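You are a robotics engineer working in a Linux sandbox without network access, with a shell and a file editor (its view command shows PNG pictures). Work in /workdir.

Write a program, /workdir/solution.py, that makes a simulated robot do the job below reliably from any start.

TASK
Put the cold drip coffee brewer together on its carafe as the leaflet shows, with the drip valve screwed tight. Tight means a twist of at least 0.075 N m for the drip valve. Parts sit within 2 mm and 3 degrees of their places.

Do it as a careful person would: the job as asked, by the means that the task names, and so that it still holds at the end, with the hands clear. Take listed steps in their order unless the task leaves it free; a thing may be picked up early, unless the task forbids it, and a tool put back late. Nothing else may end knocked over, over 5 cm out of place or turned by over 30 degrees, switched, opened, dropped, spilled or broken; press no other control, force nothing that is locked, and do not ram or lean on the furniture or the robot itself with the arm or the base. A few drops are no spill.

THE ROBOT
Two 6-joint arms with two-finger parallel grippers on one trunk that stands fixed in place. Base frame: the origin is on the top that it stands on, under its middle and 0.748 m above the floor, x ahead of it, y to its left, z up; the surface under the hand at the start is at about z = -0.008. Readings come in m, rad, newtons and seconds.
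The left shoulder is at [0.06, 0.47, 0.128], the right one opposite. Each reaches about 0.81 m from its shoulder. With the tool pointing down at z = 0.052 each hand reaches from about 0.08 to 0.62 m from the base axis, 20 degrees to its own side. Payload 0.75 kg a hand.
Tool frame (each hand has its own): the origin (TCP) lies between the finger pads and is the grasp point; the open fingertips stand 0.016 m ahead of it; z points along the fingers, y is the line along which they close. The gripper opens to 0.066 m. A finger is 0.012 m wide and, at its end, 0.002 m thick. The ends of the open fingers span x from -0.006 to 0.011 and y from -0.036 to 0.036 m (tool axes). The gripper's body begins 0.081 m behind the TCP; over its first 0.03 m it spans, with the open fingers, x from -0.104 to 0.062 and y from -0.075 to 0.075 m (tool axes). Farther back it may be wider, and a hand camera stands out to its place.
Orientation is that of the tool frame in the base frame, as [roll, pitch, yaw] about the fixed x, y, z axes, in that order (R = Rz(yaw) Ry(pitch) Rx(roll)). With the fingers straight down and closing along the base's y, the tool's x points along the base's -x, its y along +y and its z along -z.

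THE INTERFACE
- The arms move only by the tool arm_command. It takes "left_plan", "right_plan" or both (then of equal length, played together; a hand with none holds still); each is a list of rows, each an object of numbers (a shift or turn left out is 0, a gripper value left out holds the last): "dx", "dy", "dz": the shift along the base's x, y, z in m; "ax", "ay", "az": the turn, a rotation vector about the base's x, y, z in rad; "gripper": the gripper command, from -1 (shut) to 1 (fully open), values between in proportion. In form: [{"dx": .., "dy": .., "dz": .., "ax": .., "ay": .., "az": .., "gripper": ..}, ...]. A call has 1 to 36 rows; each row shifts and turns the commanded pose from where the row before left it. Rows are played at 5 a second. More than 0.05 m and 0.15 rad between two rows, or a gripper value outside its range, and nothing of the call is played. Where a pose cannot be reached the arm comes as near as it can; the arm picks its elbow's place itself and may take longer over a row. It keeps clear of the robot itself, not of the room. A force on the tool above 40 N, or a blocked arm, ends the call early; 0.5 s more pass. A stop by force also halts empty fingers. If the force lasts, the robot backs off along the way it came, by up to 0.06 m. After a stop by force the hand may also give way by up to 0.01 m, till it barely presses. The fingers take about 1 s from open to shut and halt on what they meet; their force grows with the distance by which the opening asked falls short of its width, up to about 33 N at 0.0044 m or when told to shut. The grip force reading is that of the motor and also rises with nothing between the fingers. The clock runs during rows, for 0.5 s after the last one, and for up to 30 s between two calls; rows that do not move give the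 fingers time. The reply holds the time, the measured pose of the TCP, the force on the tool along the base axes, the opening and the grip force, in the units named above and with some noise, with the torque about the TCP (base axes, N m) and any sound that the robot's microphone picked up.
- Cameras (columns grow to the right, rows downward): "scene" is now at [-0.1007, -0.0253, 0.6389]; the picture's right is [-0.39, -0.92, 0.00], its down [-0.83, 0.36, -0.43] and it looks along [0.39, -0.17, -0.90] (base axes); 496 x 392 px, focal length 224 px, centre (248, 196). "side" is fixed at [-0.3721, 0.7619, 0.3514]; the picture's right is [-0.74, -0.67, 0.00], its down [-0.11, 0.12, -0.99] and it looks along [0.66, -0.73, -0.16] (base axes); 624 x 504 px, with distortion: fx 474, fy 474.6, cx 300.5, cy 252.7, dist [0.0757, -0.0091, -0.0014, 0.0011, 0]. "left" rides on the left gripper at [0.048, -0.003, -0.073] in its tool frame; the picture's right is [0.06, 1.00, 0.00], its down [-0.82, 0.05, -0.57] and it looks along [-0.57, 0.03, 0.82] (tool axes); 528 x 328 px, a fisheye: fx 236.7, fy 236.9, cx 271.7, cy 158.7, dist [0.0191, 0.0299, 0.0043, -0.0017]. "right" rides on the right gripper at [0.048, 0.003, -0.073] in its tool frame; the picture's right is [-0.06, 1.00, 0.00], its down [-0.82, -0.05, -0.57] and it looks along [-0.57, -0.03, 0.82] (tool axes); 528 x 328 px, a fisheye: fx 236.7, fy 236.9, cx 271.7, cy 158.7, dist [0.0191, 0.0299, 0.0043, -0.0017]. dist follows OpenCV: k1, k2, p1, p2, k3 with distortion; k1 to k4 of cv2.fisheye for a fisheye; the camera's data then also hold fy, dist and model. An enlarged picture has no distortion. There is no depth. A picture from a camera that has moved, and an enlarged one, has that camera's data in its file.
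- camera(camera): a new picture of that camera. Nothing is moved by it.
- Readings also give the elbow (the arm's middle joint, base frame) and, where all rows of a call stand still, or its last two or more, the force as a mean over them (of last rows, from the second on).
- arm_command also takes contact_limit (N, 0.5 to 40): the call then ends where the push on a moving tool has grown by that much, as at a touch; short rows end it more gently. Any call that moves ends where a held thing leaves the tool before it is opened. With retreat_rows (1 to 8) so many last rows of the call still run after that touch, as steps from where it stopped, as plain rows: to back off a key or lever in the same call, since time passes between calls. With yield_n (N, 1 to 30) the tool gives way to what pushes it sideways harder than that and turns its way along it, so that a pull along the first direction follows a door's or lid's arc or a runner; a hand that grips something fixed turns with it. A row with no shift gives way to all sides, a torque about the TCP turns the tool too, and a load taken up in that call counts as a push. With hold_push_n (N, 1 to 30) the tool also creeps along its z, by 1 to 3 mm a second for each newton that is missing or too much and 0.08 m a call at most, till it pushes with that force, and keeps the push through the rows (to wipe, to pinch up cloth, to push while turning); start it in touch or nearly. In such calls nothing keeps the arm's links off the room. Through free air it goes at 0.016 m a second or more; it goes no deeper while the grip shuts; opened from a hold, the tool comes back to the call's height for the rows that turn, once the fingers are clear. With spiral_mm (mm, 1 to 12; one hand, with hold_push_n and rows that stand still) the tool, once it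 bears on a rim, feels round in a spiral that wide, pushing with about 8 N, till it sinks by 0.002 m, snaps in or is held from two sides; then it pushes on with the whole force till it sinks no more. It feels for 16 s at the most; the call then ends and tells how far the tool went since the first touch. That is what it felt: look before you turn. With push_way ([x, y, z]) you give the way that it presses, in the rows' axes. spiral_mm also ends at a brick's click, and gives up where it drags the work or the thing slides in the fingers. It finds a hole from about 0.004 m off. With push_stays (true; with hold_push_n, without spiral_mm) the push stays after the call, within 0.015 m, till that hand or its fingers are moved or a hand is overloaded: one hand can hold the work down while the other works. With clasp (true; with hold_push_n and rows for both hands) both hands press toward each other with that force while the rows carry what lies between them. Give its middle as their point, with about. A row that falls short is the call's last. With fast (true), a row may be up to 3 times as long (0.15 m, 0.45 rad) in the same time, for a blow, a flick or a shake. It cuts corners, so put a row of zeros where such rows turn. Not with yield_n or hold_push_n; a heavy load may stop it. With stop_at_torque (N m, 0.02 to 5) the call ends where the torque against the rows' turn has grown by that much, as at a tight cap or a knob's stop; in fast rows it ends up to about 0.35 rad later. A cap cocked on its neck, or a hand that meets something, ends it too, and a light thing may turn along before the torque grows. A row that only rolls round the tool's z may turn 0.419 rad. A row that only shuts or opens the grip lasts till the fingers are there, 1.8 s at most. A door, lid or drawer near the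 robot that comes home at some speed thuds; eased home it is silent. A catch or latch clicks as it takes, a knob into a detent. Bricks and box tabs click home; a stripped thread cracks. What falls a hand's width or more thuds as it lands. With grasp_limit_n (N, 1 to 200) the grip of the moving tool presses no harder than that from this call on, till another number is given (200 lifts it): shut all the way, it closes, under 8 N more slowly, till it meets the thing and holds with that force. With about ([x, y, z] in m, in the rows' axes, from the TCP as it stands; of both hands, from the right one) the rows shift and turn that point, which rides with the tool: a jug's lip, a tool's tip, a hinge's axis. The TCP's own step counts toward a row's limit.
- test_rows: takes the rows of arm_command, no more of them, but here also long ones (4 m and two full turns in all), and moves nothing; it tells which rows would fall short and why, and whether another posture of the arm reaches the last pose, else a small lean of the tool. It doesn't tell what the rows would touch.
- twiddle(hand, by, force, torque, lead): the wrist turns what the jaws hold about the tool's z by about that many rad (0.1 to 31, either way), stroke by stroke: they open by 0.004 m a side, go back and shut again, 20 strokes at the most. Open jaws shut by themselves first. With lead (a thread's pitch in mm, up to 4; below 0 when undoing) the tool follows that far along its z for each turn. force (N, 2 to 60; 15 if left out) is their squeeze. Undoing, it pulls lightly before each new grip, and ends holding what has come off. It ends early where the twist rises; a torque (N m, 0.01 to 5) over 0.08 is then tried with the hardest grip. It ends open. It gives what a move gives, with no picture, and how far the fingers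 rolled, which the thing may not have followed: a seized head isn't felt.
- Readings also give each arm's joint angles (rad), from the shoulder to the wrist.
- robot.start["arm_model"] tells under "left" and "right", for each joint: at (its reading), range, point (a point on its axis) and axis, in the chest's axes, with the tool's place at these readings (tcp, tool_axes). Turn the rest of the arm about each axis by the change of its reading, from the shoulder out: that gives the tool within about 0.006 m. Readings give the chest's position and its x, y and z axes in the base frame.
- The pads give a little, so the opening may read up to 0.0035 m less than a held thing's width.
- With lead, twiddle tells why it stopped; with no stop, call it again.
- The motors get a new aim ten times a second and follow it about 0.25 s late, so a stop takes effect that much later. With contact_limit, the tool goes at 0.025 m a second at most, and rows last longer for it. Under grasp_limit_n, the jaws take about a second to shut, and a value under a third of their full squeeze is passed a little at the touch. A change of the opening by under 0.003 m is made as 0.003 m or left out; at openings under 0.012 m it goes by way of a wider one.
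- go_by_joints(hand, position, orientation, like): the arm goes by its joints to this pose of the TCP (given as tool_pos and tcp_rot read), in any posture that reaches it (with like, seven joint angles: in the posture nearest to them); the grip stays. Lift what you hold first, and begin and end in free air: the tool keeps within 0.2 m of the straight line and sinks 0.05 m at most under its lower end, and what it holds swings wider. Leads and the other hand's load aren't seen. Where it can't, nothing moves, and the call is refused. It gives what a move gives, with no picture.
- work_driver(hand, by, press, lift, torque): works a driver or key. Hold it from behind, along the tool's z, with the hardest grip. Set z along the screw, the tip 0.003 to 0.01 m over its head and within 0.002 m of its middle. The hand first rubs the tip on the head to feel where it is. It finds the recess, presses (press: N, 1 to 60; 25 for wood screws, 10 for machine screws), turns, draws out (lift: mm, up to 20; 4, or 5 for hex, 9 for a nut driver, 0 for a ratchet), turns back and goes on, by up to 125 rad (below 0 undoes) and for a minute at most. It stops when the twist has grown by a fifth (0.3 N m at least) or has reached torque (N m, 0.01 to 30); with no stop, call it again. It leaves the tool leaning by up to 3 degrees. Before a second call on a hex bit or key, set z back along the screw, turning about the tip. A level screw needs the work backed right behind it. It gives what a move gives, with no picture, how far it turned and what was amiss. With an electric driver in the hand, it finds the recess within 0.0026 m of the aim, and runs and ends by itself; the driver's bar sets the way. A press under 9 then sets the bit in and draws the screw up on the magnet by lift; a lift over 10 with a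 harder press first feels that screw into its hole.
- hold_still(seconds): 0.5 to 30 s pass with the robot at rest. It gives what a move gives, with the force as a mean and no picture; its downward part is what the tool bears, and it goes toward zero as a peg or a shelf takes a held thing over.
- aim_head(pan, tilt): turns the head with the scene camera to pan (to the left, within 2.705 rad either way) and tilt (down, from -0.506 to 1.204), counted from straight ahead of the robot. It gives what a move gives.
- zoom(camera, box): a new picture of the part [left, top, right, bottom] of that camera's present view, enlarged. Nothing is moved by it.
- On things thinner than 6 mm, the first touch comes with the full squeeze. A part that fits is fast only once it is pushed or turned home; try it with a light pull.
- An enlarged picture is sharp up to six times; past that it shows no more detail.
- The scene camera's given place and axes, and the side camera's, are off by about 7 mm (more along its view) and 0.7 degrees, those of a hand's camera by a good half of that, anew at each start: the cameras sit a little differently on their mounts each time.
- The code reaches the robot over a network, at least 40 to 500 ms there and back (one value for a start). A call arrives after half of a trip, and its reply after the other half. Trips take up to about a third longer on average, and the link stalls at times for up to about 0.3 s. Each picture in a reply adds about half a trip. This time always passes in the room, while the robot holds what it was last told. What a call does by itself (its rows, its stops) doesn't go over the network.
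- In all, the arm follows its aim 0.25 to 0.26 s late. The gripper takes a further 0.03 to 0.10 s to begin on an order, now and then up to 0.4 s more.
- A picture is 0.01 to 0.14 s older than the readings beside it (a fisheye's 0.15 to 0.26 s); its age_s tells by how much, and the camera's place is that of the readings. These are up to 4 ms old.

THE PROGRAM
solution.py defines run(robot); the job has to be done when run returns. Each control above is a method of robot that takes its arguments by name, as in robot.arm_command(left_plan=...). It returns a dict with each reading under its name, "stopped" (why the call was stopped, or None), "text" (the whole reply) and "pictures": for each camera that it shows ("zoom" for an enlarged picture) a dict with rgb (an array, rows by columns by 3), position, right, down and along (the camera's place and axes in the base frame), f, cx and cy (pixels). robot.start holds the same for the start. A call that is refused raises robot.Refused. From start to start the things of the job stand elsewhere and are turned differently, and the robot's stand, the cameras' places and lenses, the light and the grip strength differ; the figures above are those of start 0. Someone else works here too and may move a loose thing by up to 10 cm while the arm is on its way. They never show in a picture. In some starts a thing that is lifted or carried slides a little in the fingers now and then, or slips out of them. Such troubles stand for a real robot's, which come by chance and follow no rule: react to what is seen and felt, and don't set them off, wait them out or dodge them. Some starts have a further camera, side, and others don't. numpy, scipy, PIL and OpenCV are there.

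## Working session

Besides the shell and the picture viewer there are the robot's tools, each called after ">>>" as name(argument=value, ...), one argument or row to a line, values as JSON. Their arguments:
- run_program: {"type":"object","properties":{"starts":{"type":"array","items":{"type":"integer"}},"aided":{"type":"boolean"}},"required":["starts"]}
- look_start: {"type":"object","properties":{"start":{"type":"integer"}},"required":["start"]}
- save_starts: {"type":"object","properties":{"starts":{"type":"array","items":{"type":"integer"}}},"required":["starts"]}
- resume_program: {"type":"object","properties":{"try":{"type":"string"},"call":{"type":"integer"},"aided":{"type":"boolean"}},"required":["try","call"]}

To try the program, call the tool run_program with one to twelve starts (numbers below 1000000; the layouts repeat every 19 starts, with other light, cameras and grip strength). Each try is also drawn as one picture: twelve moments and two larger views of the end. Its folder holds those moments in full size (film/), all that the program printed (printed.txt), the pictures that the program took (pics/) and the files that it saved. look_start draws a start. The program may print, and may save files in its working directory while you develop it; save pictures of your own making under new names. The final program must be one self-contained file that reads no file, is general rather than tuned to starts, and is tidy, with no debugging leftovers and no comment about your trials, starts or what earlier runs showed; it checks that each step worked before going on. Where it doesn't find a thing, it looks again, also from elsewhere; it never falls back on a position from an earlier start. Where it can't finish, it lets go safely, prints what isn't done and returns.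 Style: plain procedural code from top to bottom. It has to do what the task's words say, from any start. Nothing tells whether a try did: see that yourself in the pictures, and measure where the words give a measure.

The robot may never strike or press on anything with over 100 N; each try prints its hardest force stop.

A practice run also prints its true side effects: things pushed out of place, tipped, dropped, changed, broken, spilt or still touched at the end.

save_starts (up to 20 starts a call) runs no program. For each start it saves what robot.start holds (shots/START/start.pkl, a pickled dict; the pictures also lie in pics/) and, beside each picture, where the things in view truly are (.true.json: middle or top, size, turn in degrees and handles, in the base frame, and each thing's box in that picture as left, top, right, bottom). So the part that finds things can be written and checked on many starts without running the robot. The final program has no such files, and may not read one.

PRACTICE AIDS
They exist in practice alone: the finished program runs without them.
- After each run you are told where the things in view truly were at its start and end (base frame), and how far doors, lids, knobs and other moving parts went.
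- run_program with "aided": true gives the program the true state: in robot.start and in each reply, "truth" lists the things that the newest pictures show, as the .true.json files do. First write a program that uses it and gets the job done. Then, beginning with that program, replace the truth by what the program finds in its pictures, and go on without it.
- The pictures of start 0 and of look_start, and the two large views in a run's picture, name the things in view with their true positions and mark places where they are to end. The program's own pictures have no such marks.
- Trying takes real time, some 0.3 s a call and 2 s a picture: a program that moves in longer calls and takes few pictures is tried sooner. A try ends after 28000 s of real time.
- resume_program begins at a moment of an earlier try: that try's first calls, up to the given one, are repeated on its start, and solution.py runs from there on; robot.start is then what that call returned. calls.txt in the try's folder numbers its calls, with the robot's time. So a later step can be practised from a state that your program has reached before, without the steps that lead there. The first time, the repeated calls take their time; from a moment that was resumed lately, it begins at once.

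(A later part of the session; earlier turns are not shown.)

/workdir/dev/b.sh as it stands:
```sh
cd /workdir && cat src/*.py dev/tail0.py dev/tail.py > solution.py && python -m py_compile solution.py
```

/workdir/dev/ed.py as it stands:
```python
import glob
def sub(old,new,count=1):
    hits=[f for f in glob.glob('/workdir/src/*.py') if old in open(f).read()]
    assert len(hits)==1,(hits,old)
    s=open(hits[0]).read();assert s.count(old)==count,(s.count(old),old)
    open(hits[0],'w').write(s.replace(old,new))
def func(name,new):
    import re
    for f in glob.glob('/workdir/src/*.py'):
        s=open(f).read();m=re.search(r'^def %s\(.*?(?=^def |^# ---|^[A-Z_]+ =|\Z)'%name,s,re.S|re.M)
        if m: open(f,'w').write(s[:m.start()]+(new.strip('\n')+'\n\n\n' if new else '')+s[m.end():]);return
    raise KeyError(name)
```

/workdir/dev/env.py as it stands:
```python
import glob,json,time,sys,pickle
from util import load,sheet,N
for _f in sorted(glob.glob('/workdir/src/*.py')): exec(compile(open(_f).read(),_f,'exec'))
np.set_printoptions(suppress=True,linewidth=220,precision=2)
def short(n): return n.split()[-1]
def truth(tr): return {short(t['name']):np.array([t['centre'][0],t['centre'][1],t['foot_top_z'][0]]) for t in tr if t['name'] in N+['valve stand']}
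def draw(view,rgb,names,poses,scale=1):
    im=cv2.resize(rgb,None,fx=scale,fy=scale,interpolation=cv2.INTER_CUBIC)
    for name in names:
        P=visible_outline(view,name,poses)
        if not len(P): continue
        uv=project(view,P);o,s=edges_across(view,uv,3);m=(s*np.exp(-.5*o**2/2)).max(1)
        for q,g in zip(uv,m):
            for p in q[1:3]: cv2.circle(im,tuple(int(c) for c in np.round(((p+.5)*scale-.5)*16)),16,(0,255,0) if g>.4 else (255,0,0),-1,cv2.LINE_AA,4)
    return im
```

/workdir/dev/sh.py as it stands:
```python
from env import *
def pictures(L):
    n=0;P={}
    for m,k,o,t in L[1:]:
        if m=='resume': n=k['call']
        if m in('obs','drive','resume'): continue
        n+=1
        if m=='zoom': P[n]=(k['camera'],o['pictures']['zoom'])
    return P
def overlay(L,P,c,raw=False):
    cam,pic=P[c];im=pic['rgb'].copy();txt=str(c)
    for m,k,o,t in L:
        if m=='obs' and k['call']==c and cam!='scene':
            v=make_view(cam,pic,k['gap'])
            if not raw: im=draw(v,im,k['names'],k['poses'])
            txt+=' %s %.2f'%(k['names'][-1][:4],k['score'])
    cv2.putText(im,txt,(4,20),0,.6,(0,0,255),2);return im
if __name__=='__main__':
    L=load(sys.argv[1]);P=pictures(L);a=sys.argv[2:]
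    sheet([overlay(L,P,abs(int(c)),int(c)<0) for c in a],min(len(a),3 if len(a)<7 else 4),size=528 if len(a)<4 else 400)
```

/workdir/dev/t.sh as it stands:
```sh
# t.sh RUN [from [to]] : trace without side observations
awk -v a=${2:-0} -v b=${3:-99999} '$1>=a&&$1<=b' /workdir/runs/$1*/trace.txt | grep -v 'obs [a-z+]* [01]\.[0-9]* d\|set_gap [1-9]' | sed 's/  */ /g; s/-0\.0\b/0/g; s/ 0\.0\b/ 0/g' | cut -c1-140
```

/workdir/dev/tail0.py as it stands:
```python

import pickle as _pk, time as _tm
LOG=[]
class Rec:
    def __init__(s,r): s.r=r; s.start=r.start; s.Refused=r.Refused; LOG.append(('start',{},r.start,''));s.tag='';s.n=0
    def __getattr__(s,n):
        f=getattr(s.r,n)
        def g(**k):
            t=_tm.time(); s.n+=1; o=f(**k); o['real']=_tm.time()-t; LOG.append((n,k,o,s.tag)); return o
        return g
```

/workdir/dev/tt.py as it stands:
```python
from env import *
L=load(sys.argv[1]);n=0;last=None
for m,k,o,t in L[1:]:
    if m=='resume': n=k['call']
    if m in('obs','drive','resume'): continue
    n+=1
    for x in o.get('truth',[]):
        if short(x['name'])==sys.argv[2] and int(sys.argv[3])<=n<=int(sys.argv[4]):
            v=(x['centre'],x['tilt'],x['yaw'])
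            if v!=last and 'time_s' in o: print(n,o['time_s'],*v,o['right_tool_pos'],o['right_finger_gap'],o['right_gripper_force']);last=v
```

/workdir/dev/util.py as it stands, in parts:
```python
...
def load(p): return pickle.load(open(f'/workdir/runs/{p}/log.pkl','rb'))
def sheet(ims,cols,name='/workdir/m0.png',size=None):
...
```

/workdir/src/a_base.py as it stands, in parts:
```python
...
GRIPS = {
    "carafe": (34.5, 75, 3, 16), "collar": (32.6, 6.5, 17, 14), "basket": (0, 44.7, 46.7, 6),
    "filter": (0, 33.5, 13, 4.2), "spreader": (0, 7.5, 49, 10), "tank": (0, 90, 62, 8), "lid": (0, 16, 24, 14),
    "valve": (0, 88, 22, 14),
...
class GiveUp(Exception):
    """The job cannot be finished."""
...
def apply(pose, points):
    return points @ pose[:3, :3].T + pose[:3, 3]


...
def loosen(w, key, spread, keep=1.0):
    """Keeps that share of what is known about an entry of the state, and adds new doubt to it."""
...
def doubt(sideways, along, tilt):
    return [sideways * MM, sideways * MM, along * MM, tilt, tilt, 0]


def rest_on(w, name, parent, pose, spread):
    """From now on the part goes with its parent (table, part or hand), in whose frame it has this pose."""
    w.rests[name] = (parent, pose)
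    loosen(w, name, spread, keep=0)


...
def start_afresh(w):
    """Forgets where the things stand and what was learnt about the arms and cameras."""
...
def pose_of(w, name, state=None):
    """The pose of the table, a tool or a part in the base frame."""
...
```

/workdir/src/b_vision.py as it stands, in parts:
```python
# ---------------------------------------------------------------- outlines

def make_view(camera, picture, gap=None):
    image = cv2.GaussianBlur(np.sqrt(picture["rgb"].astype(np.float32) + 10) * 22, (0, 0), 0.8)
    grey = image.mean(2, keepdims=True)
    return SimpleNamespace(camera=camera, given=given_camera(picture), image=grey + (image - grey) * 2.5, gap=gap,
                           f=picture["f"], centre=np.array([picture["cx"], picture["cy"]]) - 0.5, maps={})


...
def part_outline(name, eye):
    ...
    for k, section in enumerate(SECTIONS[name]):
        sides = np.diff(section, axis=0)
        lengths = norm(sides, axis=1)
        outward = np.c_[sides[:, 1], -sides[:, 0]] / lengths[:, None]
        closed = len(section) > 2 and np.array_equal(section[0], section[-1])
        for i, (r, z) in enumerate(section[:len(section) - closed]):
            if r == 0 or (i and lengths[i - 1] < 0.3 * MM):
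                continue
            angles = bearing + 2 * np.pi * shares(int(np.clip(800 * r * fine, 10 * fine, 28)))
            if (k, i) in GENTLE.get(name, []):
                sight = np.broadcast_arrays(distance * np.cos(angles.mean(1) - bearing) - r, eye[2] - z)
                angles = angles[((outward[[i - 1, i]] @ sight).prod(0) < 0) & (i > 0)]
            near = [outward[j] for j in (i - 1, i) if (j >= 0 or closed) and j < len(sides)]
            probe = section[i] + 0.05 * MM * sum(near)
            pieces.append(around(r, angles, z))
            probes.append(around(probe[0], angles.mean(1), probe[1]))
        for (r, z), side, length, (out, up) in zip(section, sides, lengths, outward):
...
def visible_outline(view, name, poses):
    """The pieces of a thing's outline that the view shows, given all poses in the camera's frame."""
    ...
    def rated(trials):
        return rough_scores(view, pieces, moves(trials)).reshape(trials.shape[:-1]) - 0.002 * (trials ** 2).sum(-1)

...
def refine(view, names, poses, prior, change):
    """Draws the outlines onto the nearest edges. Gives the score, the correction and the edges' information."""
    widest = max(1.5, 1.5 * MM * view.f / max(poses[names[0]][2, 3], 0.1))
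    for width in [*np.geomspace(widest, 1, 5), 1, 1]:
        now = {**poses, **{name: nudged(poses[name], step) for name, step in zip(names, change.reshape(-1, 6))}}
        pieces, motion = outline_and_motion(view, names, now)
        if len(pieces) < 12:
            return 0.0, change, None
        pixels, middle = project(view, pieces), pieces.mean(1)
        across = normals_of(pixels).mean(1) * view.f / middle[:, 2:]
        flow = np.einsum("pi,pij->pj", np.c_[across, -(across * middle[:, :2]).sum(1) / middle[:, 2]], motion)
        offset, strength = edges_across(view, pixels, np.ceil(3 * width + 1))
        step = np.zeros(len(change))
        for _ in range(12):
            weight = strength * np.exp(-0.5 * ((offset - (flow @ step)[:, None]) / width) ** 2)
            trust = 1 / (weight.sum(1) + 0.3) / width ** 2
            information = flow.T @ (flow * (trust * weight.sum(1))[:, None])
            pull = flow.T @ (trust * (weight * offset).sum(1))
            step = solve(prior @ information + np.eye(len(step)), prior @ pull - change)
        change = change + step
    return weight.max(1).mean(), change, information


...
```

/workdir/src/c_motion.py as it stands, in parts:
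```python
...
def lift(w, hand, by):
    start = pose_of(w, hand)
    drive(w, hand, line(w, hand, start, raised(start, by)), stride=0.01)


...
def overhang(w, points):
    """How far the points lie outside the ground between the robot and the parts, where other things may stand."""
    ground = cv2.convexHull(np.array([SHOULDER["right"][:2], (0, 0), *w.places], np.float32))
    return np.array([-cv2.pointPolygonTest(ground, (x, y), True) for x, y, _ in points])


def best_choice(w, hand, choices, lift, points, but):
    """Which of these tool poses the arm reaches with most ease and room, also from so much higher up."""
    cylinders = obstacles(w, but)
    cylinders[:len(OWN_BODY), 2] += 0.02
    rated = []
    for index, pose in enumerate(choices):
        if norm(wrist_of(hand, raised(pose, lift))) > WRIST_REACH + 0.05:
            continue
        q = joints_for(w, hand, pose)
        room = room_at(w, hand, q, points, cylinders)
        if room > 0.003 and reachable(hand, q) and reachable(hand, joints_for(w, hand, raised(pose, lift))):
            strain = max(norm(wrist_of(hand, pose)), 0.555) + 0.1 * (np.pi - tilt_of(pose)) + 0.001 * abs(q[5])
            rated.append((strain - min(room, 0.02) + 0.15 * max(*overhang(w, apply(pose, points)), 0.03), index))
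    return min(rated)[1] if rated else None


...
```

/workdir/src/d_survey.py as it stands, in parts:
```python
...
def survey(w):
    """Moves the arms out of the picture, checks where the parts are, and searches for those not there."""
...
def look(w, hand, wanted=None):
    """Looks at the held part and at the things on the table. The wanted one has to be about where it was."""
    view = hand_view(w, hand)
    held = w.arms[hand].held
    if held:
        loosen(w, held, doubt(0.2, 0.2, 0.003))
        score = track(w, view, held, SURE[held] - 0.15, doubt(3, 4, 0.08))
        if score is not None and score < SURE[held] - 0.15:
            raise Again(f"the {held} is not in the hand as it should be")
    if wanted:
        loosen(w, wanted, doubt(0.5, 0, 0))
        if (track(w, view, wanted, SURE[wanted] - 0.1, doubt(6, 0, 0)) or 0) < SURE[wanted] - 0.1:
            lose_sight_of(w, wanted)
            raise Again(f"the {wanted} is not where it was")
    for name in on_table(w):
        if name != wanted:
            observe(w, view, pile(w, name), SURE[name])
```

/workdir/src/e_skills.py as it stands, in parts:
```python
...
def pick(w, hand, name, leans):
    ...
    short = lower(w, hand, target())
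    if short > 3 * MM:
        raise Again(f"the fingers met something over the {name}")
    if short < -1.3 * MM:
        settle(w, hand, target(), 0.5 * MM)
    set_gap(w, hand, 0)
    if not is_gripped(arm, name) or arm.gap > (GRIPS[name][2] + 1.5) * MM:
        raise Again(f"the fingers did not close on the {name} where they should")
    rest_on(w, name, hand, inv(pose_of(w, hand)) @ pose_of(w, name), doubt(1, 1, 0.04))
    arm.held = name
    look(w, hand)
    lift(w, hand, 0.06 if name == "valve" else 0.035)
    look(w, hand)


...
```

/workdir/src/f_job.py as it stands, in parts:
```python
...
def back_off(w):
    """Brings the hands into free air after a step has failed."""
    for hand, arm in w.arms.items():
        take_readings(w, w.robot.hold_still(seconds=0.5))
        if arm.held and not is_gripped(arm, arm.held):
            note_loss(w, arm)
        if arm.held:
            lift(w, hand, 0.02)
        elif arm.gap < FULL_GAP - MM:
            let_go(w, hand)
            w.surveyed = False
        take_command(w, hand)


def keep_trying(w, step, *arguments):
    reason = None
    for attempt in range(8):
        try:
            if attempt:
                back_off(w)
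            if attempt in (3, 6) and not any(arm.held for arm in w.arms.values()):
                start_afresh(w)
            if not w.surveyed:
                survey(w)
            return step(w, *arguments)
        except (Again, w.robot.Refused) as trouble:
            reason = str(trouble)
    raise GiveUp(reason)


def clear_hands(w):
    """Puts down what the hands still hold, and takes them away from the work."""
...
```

```bash
cd /workdir/dev && for r in ../runs/024*; do echo $r $(awk '/sits_right/{n=$3;getline;a=$4;getline; printf "%s:%s/%s/%s ", substr(n,1,3),a,$4,$5}' $r/trace.txt); done; for s in 18 27; do grep -A6 -B8 'sits_right valve' ../runs/024_start$s/trace.txt | tr -s ' '| cut -c1-120; done; grep -h '!!' ../runs/024*/trace.txt | tr -s ' ' | cut -c1-100
```

```text
../runs/024_start14 col:0.85/0.92/0.92 bas:0.84/0.84/0.84 fil:0.83/0.83/0.84 spr:0.85/0.84/0.84 tan:0.61/0.68/0.68 lid:0.79/0.82/0.82 val:0.77/0.95/0.95
../runs/024_start15 col:0.84/0.92/0.92 bas:0.89/0.90/0.90 fil:0.88/0.86/0.86 spr:0.90/0.93/0.93 tan:0.76/0.76/0.77 lid:0.87/0.86/0.86 val:0.81/0.96/0.97
../runs/024_start16 col:0.80/0.87/0.87 bas:0.83/0.87/0.87 fil:0.86/0.85/0.88 spr:0.83/0.89/0.89 tan:0.73/0.75/0.75 lid:0.80/0.82/0.83 val:0.77/0.95/0.96
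../runs/024_start17 col:0.86/0.92/0.92 bas:0.89/0.90/0.90 fil:0.88/0.86/0.86 spr:0.86/0.88/0.88 tan:0.71/0.74/0.74 lid:0.83/0.86/0.86 val:0.81/0.89/0.91
../runs/024_start18 col:0.81/0.88/0.88 bas:0.84/0.87/0.87 fil:0.82/0.80/0.82 spr:0.84/0.89/0.89 tan:0.72/0.77/0.77 lid:0.77/0.82/0.82 val:0.76/valve/is
../runs/024_start19 col:0.86/0.93/0.93 bas:0.90/0.91/0.91 fil:0.90/0.89/0.87 spr:0.90/0.93/0.94 tan:0.76/0.81/0.81 lid:0.82/0.88/0.88 val:0.81/0.95/0.96
../runs/024_start20 col:0.80/0.87/0.87 bas:0.83/0.83/0.83 fil:0.83/0.88/0.87 spr:0.87/0.88/0.88 tan:0.66/0.67/0.67 lid:0.78/0.82/0.82 val:0.77/0.94/0.96
../runs/024_start21 col:0.86/0.92/0.92 bas:0.88/0.86/0.86 fil:0.87/0.83/0.84 spr:0.86/0.81/0.81 tan:0.76/0.77/0.77 lid:0.84/0.87/0.87 val:0.83/0.95/0.95
../runs/024_start22 col:0.81/0.91/0.90 bas:0.87/0.87/0.87 fil:0.86/0.87/0.88 spr:0.88/0.90/0.90 tan:0.73/0.74/0.74 lid:0.81/0.86/0.86 val:0.80/0.93/0.95
../runs/024_start23 col:0.84/0.89/0.89 bas:0.86/0.87/0.87 fil:0.85/0.86/0.86 spr:0.88/0.90/0.90 tan:0.71/0.73/0.73 lid:0.80/0.84/0.85 val:0.79/0.91/0.93
../runs/024_start27 col:0.83/0.89/0.89 bas:0.85/0.86/0.85 fil:0.85/0.84/0.87 spr:0.87/0.89/0.89 tan:0.70/0.70/0.70 lid:0.80/0.83/0.83 val:0.78/valve/is
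 330 obs carafe++++++ 0.76 d [-0.0 -0.0 0.2] on tank [0.0 0.5 98.8] ax [-0.4 -0.2]
 333 settle [0.7 0.4 -1.8][-0.3 0.1 -0.3] n=3
 346 lower [0.1 0.0 0.7][0.0 -0.1 -0.1] n=13
 347 obs stand 0.89 d [-0.3 -0.5 -0.2] on table [346.9 -215.4 -0.2] ax [-0.2 -0.0]
 347 obs carafe++++++ 0.76 d [-0.1 -0.2 0.5] on tank [0.0 0.5 98.9] ax [-0.4 -0.2]
 347 let_go right
 348 set_gap 34.4->34.4 n=1
 350 set_gap 66.0->65.9 n=1
 350 sits_right valve
 351 obs carafe+++++++ 0.76 0.76 d [0.0 -0.3 -0.8] on tank [0.2 0.1 43.4] ax [0.0 0.2]
 351 !! Again('the valve is not on the brewer')
 351 back_off
 355 survey
 356 travel [250 -470 298][0.2 1.9 2.5][0.1 -0.2 0.1] n=1
 369 obs stand 0.88 d [-0.3 -0.4 -0.0] on table [346.7 -215.9 -0.3] ax [-0.2 -0.0]
 303 obs valve 0.90 0.90 d [0.1 -0.1 -0.0] on right [-0.8 -0.1 -0.6] ax [-0.7 0.6]
 303 obs carafe++++++ 0.77 d [0.0 0.5 0.2] on tank [0.3 0.6 98.4] ax [-0.2 0.1]
 305 settle [-0.0 -0.0 -0.7][0.1 -0.0 -0.1] n=2
 318 lower [-0.1 0.6 -1.0][0.2 -0.0 -0.0] n=13
 319 obs carafe++++++ 0.76 d [-0.2 -0.1 0.2] on tank [0.2 0.6 98.4] ax [-0.2 0.0]
 319 let_go right
 320 set_gap 34.5->34.5 n=1
 322 set_gap 66.0->66.0 n=1
 322 sits_right valve
 323 obs carafe+++++++ 0.78 0.78 d [-0.0 0.1 -0.9] on tank [0.2 0.4 43.3] ax [-0.0 0.5]
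 323 !! Again('the valve is not on the brewer')
 323 back_off
 327 survey
 328 travel [250 -470 298][0.2 1.8 -2.8][-0.2 0.2 0.2] n=1
 341 obs stand 0.92 d [-0.9 -0.9 0.1] on table [325.3 -334.2 -0.0] ax [-0.0 0.0]
 276 !! Again('the carafe is not where it was')
 297 !! Again('the carafe is not where it was')
 360 !! Again('the valve does not go into its place')
 374 !! Again('the valve does not go into its place')
 98 !! Again('stopped in row 8 (right hand): the held thing left the tool; the commanded pose is now
 243 !! Again('the filter is not where it was')
 27 !! Again('the collar is not where it was')
 62 !! Again('stopped in row 4 (right hand): the held thing left the tool; the commanded pose is now
 351 !! Again('the valve is not on the brewer')
 403 !! GiveUp('I cannot find the valve')
 100 !! Again('stopped in row 25 (right hand): the held thing left the tool; the commanded pose is n
 323 !! Again('the valve is not on the brewer')
 375 !! GiveUp('I cannot find the valve')
```

```bash
cd /workdir/dev && python - <<'E'
from sh import *
ims=[]
for r,c in (('024_start18',351),('024_start27',323),('024_start18',347)):
    L=load(r);P=pictures(L);ims.append(overlay(L,P,c))
    k=[k for m,k,o,t in L if m=='obs' and k['call']==c][-1]
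    v=make_view('right',P[c][1],k['gap']);print(len(visible_outline(v,'valve',k['poses'])))
sheet(ims,3,size=400)
E
grep -l 'carafe is not where' ../runs/024*/trace.txt; grep -l 'valve does not go' ../runs/024*/trace.txt; grep 'left the tool' ../runs/024*/trace.txt | cut -c1-90
```

```text
22
22
15
../runs/024_start14/trace.txt
../runs/024_start14/trace.txt
../runs/024_start16/trace.txt:  98    !! Again('stopped in row 8 (right hand): the held th
../runs/024_start18/trace.txt:  62      !! Again('stopped in row 4 (right hand): the held 
../runs/024_start23/trace.txt: 100      !! Again('stopped in row 25 (right hand): the held
```

View /workdir/m0.png

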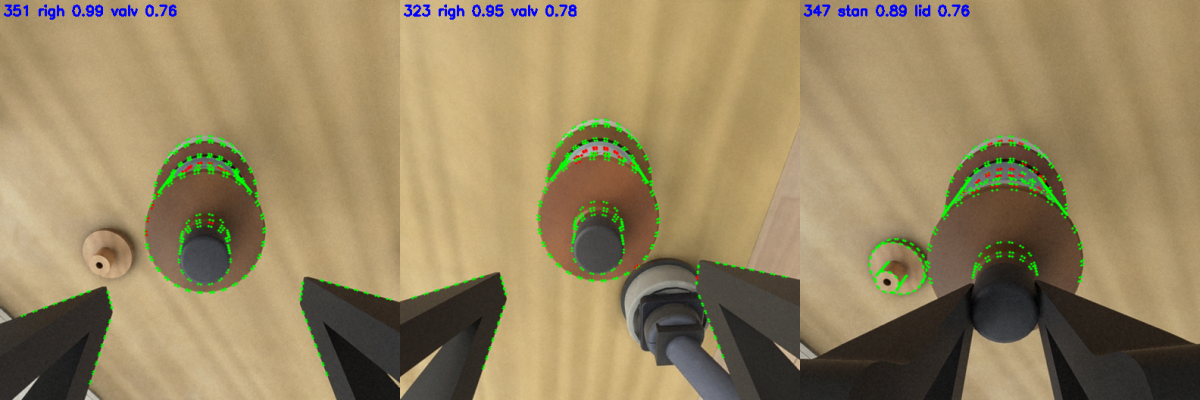

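```bash
cd /workdir/dev && python - <<'E'
from ed import *
sub('np.clip(800 * r * fine, 10 * fine, 28)','min(fine * max(800 * r, 10 * fine), 28)')
E
bash t.sh 024_start14 255 400 | grep -v 'get_to_know\|set_gap' | cut -c1-110
```

```text
 255 obs tank 0.80 0.80 d [-0.4 -0.5 0] on right [0.4 0 -0.4] ax [-0.4 0]
 255 let_go right
 257 sits_right tank
 258 obs carafe+++++ 0.61 0.61 d [-0.3 -0.2 0.4] on collar [-0.3 0.4 14.5] ax [0.1 0]
 258 obs tank 0.68 0.68 d [0 0 0.1] on collar [-0.3 0.4 14.5] ax [0.1 0]
 258 STEP ('fit_part', 'lid')
 258 pick right lid
 259 travel [392 -218 78][0.4 1.5 0.2][-0.2 0.2 -0.1] n=1
 260 obs lid 0.82 0.82 d [0 0.6 -0.1] on table [395.5 -220.7 -0.1] ax [0 0]
 261 settle [-0.1 0.5 0.1][-0.2 -0.2 0.2] n=1
 262 obs lid 0.84 0.84 d [-0.2 0 0.2] on table [395.4 -220.7 -0.1] ax [0 0]
 265 settle [-0.5 0.2 -0.4][0.0 0.2 0.3] n=2
 270 lower [-0.4 -0.5 0.8][0.2 0.1 -0.3] n=5
 272 obs lid 0.84 0.84 d [-0.8 -1.4 -0.2] on right [0.2 0 0.2] ax [-0.5 -0.1]
 274 obs lid 0.85 0.85 d [0 0 0] on right [0.2 0 0.2] ax [-0.5 -0.1]
 274 put_on tank
 275 travel [309 -176 261][-1.6 -1.4 0.1][0.1 0.2 0.1] n=1
 276 obs lid 0.87 0.85 d [0 0 0] on right [0.3 0 0.2] ax [-0.5 0]
 276 obs carafe+++++ 0.42 0.42 d [0.0 0 0] on collar [-0.3 0.4 14.5] ax [0.1 0]
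 276 !! Again('the carafe is not where it was')
 276 back_off
 281 survey
 282 travel [250 -470 298][-0.1 1.3 2.6][-0.1 -0.1 -0.1] n=1
 295 put_on tank
 296 travel [309 -176 261][-0.5 -2.0 1.0][-0.6 0.4 0.1] n=1
 297 obs lid 0.85 0.85 d [0 0 0] on right [0.3 0 0.2] ax [-0.5 0]
 297 obs carafe+++++ 0.40 0.41 d [0.0 0 0] on collar [-0.3 0.5 14.2] ax [0 0.1]
 297 !! Again('the carafe is not where it was')
 297 back_off
 302 survey
 303 travel [250 -470 298][0.3 0.2 -0.7][0.0 0.4 0] n=1
 316 put_on tank
 317 travel [309 -176 261][-1.2 0.1 -0.3][0.3 0 0.1] n=1
 318 obs lid 0.86 0.85 d [0 0 0] on right [0.3 0 0.2] ax [-0.5 0]
 318 obs carafe+++++ 0.45 0.45 d [0 0.3 -0.2] on collar [-0.3 0.5 14.2] ax [0 0.1]
 319 settle [0.6 -1.7 0][-0.2 0.3 -0.4] n=1
 320 obs lid 0.87 0.87 d [0.0 0 0] on right [0.3 0 0.2] ax [-0.5 0]
 321 settle [0.7 -0.1 -0.1][0 0.1 -0.2] n=1
 326 lower [0.0 0.4 -0.5][0.0 0 0.1] n=5
 327 obs lid 0.88 0.88 d [0 0 0] on right [0.3 0 0.2] ax [-0.5 0]
 327 let_go right
 330 sits_right lid
 331 obs carafe++++++ 0.79 0.79 d [0 0.2 -0.1] on tank [0 0.4 98.7] ax [-0.1 -0.1]
 331 obs lid 0.82 0.82 d [0.0 0 0] on tank [0 0.4 98.7] ax [-0.1 -0.1]
 331 STEP ('fit_part', 'valve')
 331 pick right valve
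 332 travel [166 -383 159][0.7 -0.8 -1.3][0.2 -0.2 0] n=1
 333 obs stand+ 0.86 0.86 d [0.9 -1.1 -0.2] on stand [0.1 0.1 3.7] ax [-1.0 -0.1]
 334 settle [-0.8 0.1 -0.5][-0.2 0.3 -0.5] n=1
 335 obs stand+ 0.82 0.82 d [0.0 0.1 0.2] on stand [0 0.2 3.8] ax [-1.0 -0.1]
 338 settle [0.3 -0.1 0.3][0.1 -0.2 0.6] n=2
 344 lower [0.0 0.8 -0.2][0.0 0 0] n=6
 346 obs valve 0.84 0.84 d [-0.3 -0.5 0.2] on right [-0.8 0.2 -0.5] ax [-6.1 -1.1]
 348 obs valve 0.80 0.82 d [-0.4 -0.5 -0.2] on right [-0.9 0.3 -0.2] ax [-5.8 -1.0]
 348 put_on tank
 349 travel [307 -178 351][-0.1 -2.9 1.8][0.0 0.1 -0.3] n=1
 350 obs valve 0.90 0.94 d [0.2 -0.1 -0.1] on right [-1.0 0.2 -0.2] ax [-5.8 -0.9]
 350 obs carafe++++++ 0.79 0.79 d [-0.1 -0.3 0.5] on tank [0.0 0.4 98.9] ax [-0.2 -0.1]
 351 settle [-0.9 -0.5 -0.7][-0.1 0.2 0.2] n=1
 352 obs valve 0.78 0.85 d [4.5 5.3 0.9] on right [-1.0 -0.1 -0.8] ax [-1.2 -1.0]
 356 settle [-0.6 0.4 0.7][0 0 0] n=4
 358 lower [-2.2 -3.0 80.6][1.5 -1.2 -0.2] n=2
 359 obs valve 0.82 0.82 d [0 0 0] on right [-1.0 -0.1 -0.8] ax [-1.2 -1.0]
 360 !! Again('the valve does not go into its place')
 360 back_off
 365 put_on tank
 366 travel [308 -177 350][-0.1 0.9 3.2][0.4 -0.4 0] n=1
 367 obs valve 0.90 0.90 d [0.2 -0.1 0] on right [-1.0 -0.1 -0.8] ax [-1.2 -0.9]
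 367 obs carafe++++++ 0.80 0.80 d [0.0 0.5 0.1] on tank [0.1 0.4 98.8] ax [-0.2 -0.1]
 368 settle [-1.2 -0.4 0.9][0.3 -0.4 -0.2] n=1
 369 obs valve 0.83 0.87 d [-0.1 -0.3 0] on right [-0.9 -0.1 -0.8] ax [-1.3 -0.8]
 370 settle [0.0 -0.7 0.1][-0.1 -0.1 -0.2] n=1
 372 lower [-1.4 -2.7 80.6][1.3 -1.2 0.2] n=2
 373 obs valve 0.82 0.82 d [-0.1 0 0] on right [-0.9 -0.1 -0.8] ax [-1.3 -0.8]
 374 !! Again('the valve does not go into its place')
 374 back_off
 379 put_on tank
 380 travel [308 -177 350][1.2 1.2 -2.5][-0.4 0.4 -0.1] n=1
 381 obs valve 0.86 0.92 d [-2.4 -3.6 -0.1] on right [-0.9 0.1 -0.6] ax [-4.1 -0.5]
 381 obs carafe++++++ 0.80 0.81 d [0 0.1 0.2] on tank [0.1 0.5 98.6] ax [-0.2 -0.1]
 382 settle [1.3 -0.2 0.6][-0.2 -0.1 0.1] n=1
 383 obs valve 0.77 0.79 d [-0.1 0 -0.2] on right [-1.0 0 -0.4] ax [-4.2 -0.6]
 385 settle [0.2 -0.5 0.4][0.3 -0.3 0.2] n=2
 398 lower [-0.1 0.3 -0.6][-0.1 -0.1 0.1] n=13
 399 let_go right
```

```bash
cd /workdir/dev && bash t.sh 024_start16 90 106 | cut -c1-110; echo;  bash t.sh 024_start18 58 66 | cut -c1-110; echo; bash t.sh 024_start23 95 125 | grep -v 'obs [a-z+]* [01]' | cut -c1-110; python tt.py 024_start23 basket 96 102
```

```text
 90 settle [-0.1 0.2 -1.2][0.2 0.1 0] n=1
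 95 lower [0.8 0.1 0.7][-0.1 -0.1 0] n=5
 96 set_gap 0->16.3 n=1
 97 obs collar 0.86 0.86 d [-0.6 -1.2 0.1] on right [0.9 -32.3 -0.2] ax [0.1 -0.1]
 98 !! Again('stopped in row 8 (right hand): the held thing left the tool; the commanded pose is now the measu
 98 back_off
 101 let_go right
 105 survey
 106 travel [250 -470 298][1.3 1.0 -5.1][0.2 0.8 0] n=1

 58 set_gap 0->16.7 n=1
 59 obs collar 0.87 0.86 d [0.2 0.7 -0.4] on right [0.5 -32.3 1.0] ax [0 0.1]
 61 obs collar 0.86 0.86 d [0.0 0 0] on right [0.5 -32.3 1.0] ax [0.0 0.1]
 61 put_on carafe
 62 !! Again('stopped in row 4 (right hand): the held thing left the tool; the commanded pose is now the measu
 62 back_off
 65 let_go right

 95 lower [-0.5 -0.9 0.3][-0.2 0.1 0] n=3
 96 set_gap 0->45.6 n=1
 99 put_on collar
 100 !! Again('stopped in row 25 (right hand): the held thing left the tool; the commanded pose is now the mea
 100 back_off
 103 let_go right
 107 survey
 108 travel [250 -470 298][0.4 2.0 1.0][0.1 0 0.5] n=1
 121 pick right basket
 121 get_to_know right
 122 travel [137 -48 106][0.0 -0.7 -3.8][-0.5 0 0.1] n=1
 124 settle [0.2 0.8 -1.6][-0.3 0.1 0.1] n=1
96 155.7 [0.142, 0.062, 0.021] 0 152.0 [0.1437, 0.0599, 0.0563] 0.0456 25.0
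98 158.8 [0.143, 0.062, 0.056] 0 152.0 [0.1439, 0.0598, 0.0906] 0.0456 25.2
100 166.0 [0.138, -0.052, 0.021] 0 -99.0 [0.1335, -0.0472, 0.1972] 0.0 19.2
```

```bash
cd /workdir/dev && for f in ../runs/01[6-9]*/trace.txt ../runs/02*/trace.txt; do awk -v f=$(basename $(dirname $f)) '$2=="obs" && $6=="d" && $5>=$4+0.035 && $5>.45 && ($11=="right"||$11=="left"){$1=$1;print f,$0}' $f; done | cut -c1-130
```

```text
022_start6 224 obs basket 0.48 0.80 d [-0.1 -0.3 -5.4] on right [0.5 0.0 4.2] ax [-0.2 0.1]
023_start10 72 obs collar 0.65 0.88 d [0.0 -0.9 -1.4] on left [1.4 -32.0 1.1] ax [-12.6 -2.8]
023_start10 100 obs collar 0.45 0.91 d [-0.4 1.0 -5.0] on right [0.4 -31.7 5.7] ax [0.9 -2.8]
023_start12 95 obs basket 0.83 0.87 d [-0.5 -1.6 -0.0] on right [2.1 -0.0 -1.2] ax [-0.8 -0.0]
023_start12 149 obs filter 0.82 0.90 d [0.1 0.2 -3.7] on right [-0.6 -0.1 3.2] ax [0.5 0.1]
024_start14 350 obs valve 0.90 0.94 d [0.2 -0.1 -0.1] on right [-1.0 0.2 -0.2] ax [-5.8 -0.9]
024_start14 352 obs valve 0.78 0.85 d [4.5 5.3 0.9] on right [-1.0 -0.1 -0.8] ax [-1.2 -1.0]
024_start14 369 obs valve 0.83 0.87 d [-0.1 -0.3 -0.0] on right [-0.9 -0.1 -0.8] ax [-1.3 -0.8]
024_start14 381 obs valve 0.86 0.92 d [-2.4 -3.6 -0.1] on right [-0.9 0.1 -0.6] ax [-4.1 -0.5]
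024_start15 160 obs filter 0.75 0.86 d [1.1 2.4 -2.8] on right [-2.5 -0.1 1.0] ax [1.6 0.2]
024_start15 314 obs lid 0.80 0.87 d [-0.4 -0.8 -3.6] on right [1.2 0.0 2.7] ax [-0.4 -0.1]
024_start16 137 obs collar 0.59 0.89 d [-0.4 0.8 -4.2] on right [0.3 -31.8 5.5] ax [0.9 -2.6]
024_start20 155 obs filter 0.79 0.87 d [-1.7 2.9 -2.4] on right [-2.2 -0.2 1.0] ax [2.8 0.7]
024_start27 235 obs tank 0.53 0.77 d [-1.1 -1.4 -12.6] on right [2.3 -0.0 12.5] ax [0.4 0.1]
```

```bash
cd /workdir/dev && python sh.py 024_start14 276 -276 350 352 -352 383
```

```text
(no output)
```

View /workdir/m0.png

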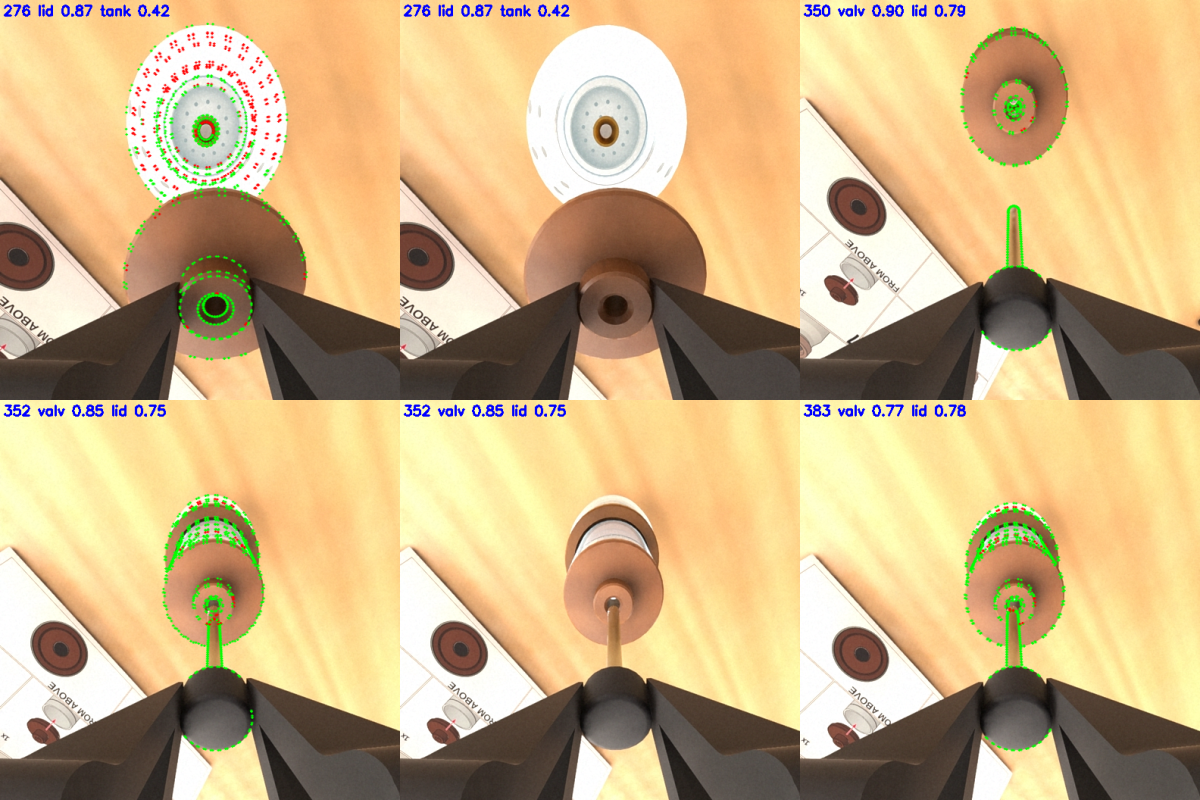

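```bash
cd /workdir/dev && python tt.py 024_start14 valve 344 386 | cut -c1-90; grep -h 'obs valve' ../runs/02[34]*/trace.txt | grep 'on right' | awk '{print $NF, $(NF-1)}' | tr -d '[]' | awk '{printf "%s ",$2}'
```

```text
344 548.8 [0.168, -0.382, 0.049] 1 81.0 [0.1654, -0.3835, 0.1024] 0.0396 0.1
347 553.8 [0.169, -0.383, 0.109] 1 80.0 [0.1661, -0.3852, 0.1622] 0.0205 32.6
349 562.6 [0.307, -0.184, 0.298] 0 -110.0 [0.3085, -0.1887, 0.3508] 0.0205 32.9
351 566.9 [0.277, -0.216, 0.275] 1 -109.0 [0.2777, -0.2201, 0.3275] 0.0205 33.1
353 570.0 [0.275, -0.217, 0.267] 5 -109.0 [0.2784, -0.2182, 0.3201] 0.0205 33.0
354 571.0 [0.275, -0.217, 0.268] 5 -109.0 [0.2785, -0.218, 0.3206] 0.0205 32.0
357 574.4 [0.276, -0.218, 0.261] 5 -110.0 [0.2792, -0.219, 0.314] 0.0205 33.1
358 575.7 [0.275, -0.219, 0.261] 3 -110.0 [0.2769, -0.2215, 0.3141] 0.0205 32.8
360 580.3 [0.274, -0.22, 0.34] 3 -109.0 [0.2767, -0.2225, 0.3935] 0.0205 33.1
364 585.0 [0.277, -0.215, 0.36] 1 -109.0 [0.2778, -0.2218, 0.4129] 0.0205 32.8
366 588.3 [0.305, -0.182, 0.3] 4 -110.0 [0.3089, -0.1842, 0.3529] 0.0205 33.0
368 592.4 [0.275, -0.217, 0.276] 4 -110.0 [0.2783, -0.2186, 0.3291] 0.0205 32.6
370 595.2 [0.276, -0.218, 0.268] 5 -110.0 [0.2793, -0.2189, 0.3205] 0.0205 32.9
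371 596.5 [0.276, -0.218, 0.261] 4 -110.0 [0.2792, -0.2189, 0.3139] 0.0205 32.4
372 597.8 [0.276, -0.219, 0.261] 3 -109.0 [0.2778, -0.2208, 0.314] 0.0205 33.0
374 602.6 [0.278, -0.216, 0.34] 1 -109.0 [0.2791, -0.2207, 0.3931] 0.0205 33.0
378 607.0 [0.278, -0.215, 0.359] 1 -109.0 [0.2785, -0.2211, 0.4121] 0.0205 32.7
379 607.9 [0.277, -0.216, 0.361] 1 -109.0 [0.2778, -0.222, 0.4137] 0.0205 32.5
380 610.3 [0.306, -0.183, 0.294] 5 -110.0 [0.3101, -0.1837, 0.3471] 0.0205 33.5
382 614.6 [0.279, -0.216, 0.276] 2 -109.0 [0.2803, -0.2192, 0.3289] 0.0205 33.1
384 617.4 [0.277, -0.217, 0.268] 2 -109.0 [0.2786, -0.2204, 0.3211] 0.0205 33.2
385 618.5 [0.277, -0.216, 0.268] 1 -109.0 [0.2788, -0.2201, 0.3207] 0.0205 33.2
386 619.8 [0.277, -0.215, 0.259] 1 -110.0 [0.2785, -0.2184, 0.3117] 0.0205 33.2
-1.6 -0.4 -0.3 -0.3 -0.1 0.2 0.3 0.3 0.7 -0.5 -0.4 -0.5 0.1 0.2 0.4 0.4 -6.1 -5.8 -5.8 -1.2 -1.2 -1.2 -1.3 -1.3 -4.1 -4.2 -1.1 -0.7 -0.7 -0.8 0.4 0.2 0.3 0.1 0.2 -0.4 -0.3 -0.3 2.2 1.6 1.5 1.5 -0.7 0.0 -0.4 -0.6 -0.6 -0.4 -0.3 -0.4 0.8 0.7 0.8 0.8 1.1 1.3 1.6 1.6 0.9 0.9 1.1 1.0 -0.6 -0.7 -0.7 -0.7 
```

```bash
cd /workdir/dev && python - <<'E'
from ed import *
sub('''    return weight.max(1).mean(), change, information
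''','''    glare = cv2.remap(view.image, pixels.astype(np.float32), None, cv2.INTER_LINEAR).min((1, 2)) > WHITE
    return np.maximum(weight.max(1), 0.3 * glare).mean(), change, information
''')
sub('''    """Draws the outlines onto the nearest edges. Gives the score, the correction and the edges' information."""
''','''    """Draws the outlines onto the nearest edges. Gives the score, the correction and the edges' information.

    A piece in white glare, where no edge can show, scores as much as it would by chance.
    """
''')
sub('''# ---------------------------------------------------------------- outlines

''','''# ---------------------------------------------------------------- outlines

WHITE = 353   # the level in a view from which on the camera is blinded


''')
sub('''def rest_on(w, name''','''def play_in_hand(name, mm):
    """How a part may move between the fingers. The valve's lean hardly shows in a picture, so it is allowed little."""
    return doubt(mm, 1.4 * mm, mm * (0.008 if name == "valve" else 0.028))


def rest_on(w, name''')
sub('pose_of(w, name), doubt(1, 1, 0.04))','pose_of(w, name), play_in_hand(name, 1.2))')
sub('SURE[held] - 0.15, doubt(3, 4, 0.08))','SURE[held] - 0.15, play_in_hand(held, 3.3))')
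sub('''        if arm.held:
            lift(w, hand, 0.02)
''','''        if arm.held:
            loosen(w, arm.held, doubt(2, 3, 0.05))
            lift(w, hand, 0.02)
''')
sub('"basket": (0, 44.7, 46.7, 6)','"basket": (0, 44.3, 46.7, 6)')
sub('"spreader": (0, 7.5, 49, 10), "tank": (0, 90, 62, 8), "lid": (0, 16, 24, 14)','"spreader": (0, 7, 49, 10), "tank": (0, 86, 62, 8), "lid": (0, 15.5, 24, 14)')
sub('''            rated.append((strain - min(room, 0.02) + 0.15 * max(*overhang(w, apply(pose, points)), 0.03), index))
''','''            risk = 0.15 * max(*overhang(w, apply(pose, points)), 0.03) - min(room, 0.02)
            rated.append((strain + risk + 0.002 * w.failures * w.random.random(), index))
''')
sub('''also from so much higher up."""''','''also from so much higher up.

    After failures chance has a say, so that the same way is not tried again and again.
    """''')
func('keep_trying','''
def keep_trying(w, step, *arguments):
    w.failures = 0
    while True:
        try:
            if w.failures:
                back_off(w)
            if w.failures in (3, 6) and not any(arm.held for arm in w.arms.values()):
                start_afresh(w)
            if not w.surveyed:
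                survey(w)
            return step(w, *arguments)
        except (Again, w.robot.Refused) as trouble:
            w.failures += 1
            if w.failures == 8:
                raise GiveUp(trouble) from None
''')
E
bash b.sh; cat sm.py
```

```text
import sys,glob,re,numpy as np,pickle
for d in sorted(glob.glob('/workdir/runs/%s*'%sys.argv[1])):
    print('==',d.split('/')[-1]);line='';sc={}
    for l in open(d+'/trace.txt'):
        p=l.split();n=p[0];s=' '.join(p)
        if p[1]=='STEP': line+=' %s@%s'%(re.findall(r"'(\w+)'",l)[-1][:6],n)
        if p[1]=='shift': line+='(%s)'%p[2][0]
        if p[1]=='!!': print('  ',s[:130])
        if p[1]=='screw_stroke': line+=' [%s %s]'%(p[2],p[3])
        if p[1]=='lower':
            v=[float(x) for x in re.findall(r'-?\d+\.\d',l)]
            if np.hypot(*v[:2])>2 or abs(v[2])>3: print('  ',s)
        if p[1]=='obs' and p[4]!='d' and p[4][0]!='[':
            v=[float(x) for x in re.findall(r'-?\d+\.\d',l.split(' d ')[1])];k=p[2] if '+' not in p[2] else p[2].strip('+')+'+'
            sc.setdefault(k,[]).append(max(float(p[3]),float(p[4])))
            if float(p[4])>=max(.45,float(p[3])+.04): print('  ',s)
    print('  ',line);print('   min',' '.join('%s %.2f'%(k[:4]+'+'*('+' in k),min(v)) for k,v in sc.items()))
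```

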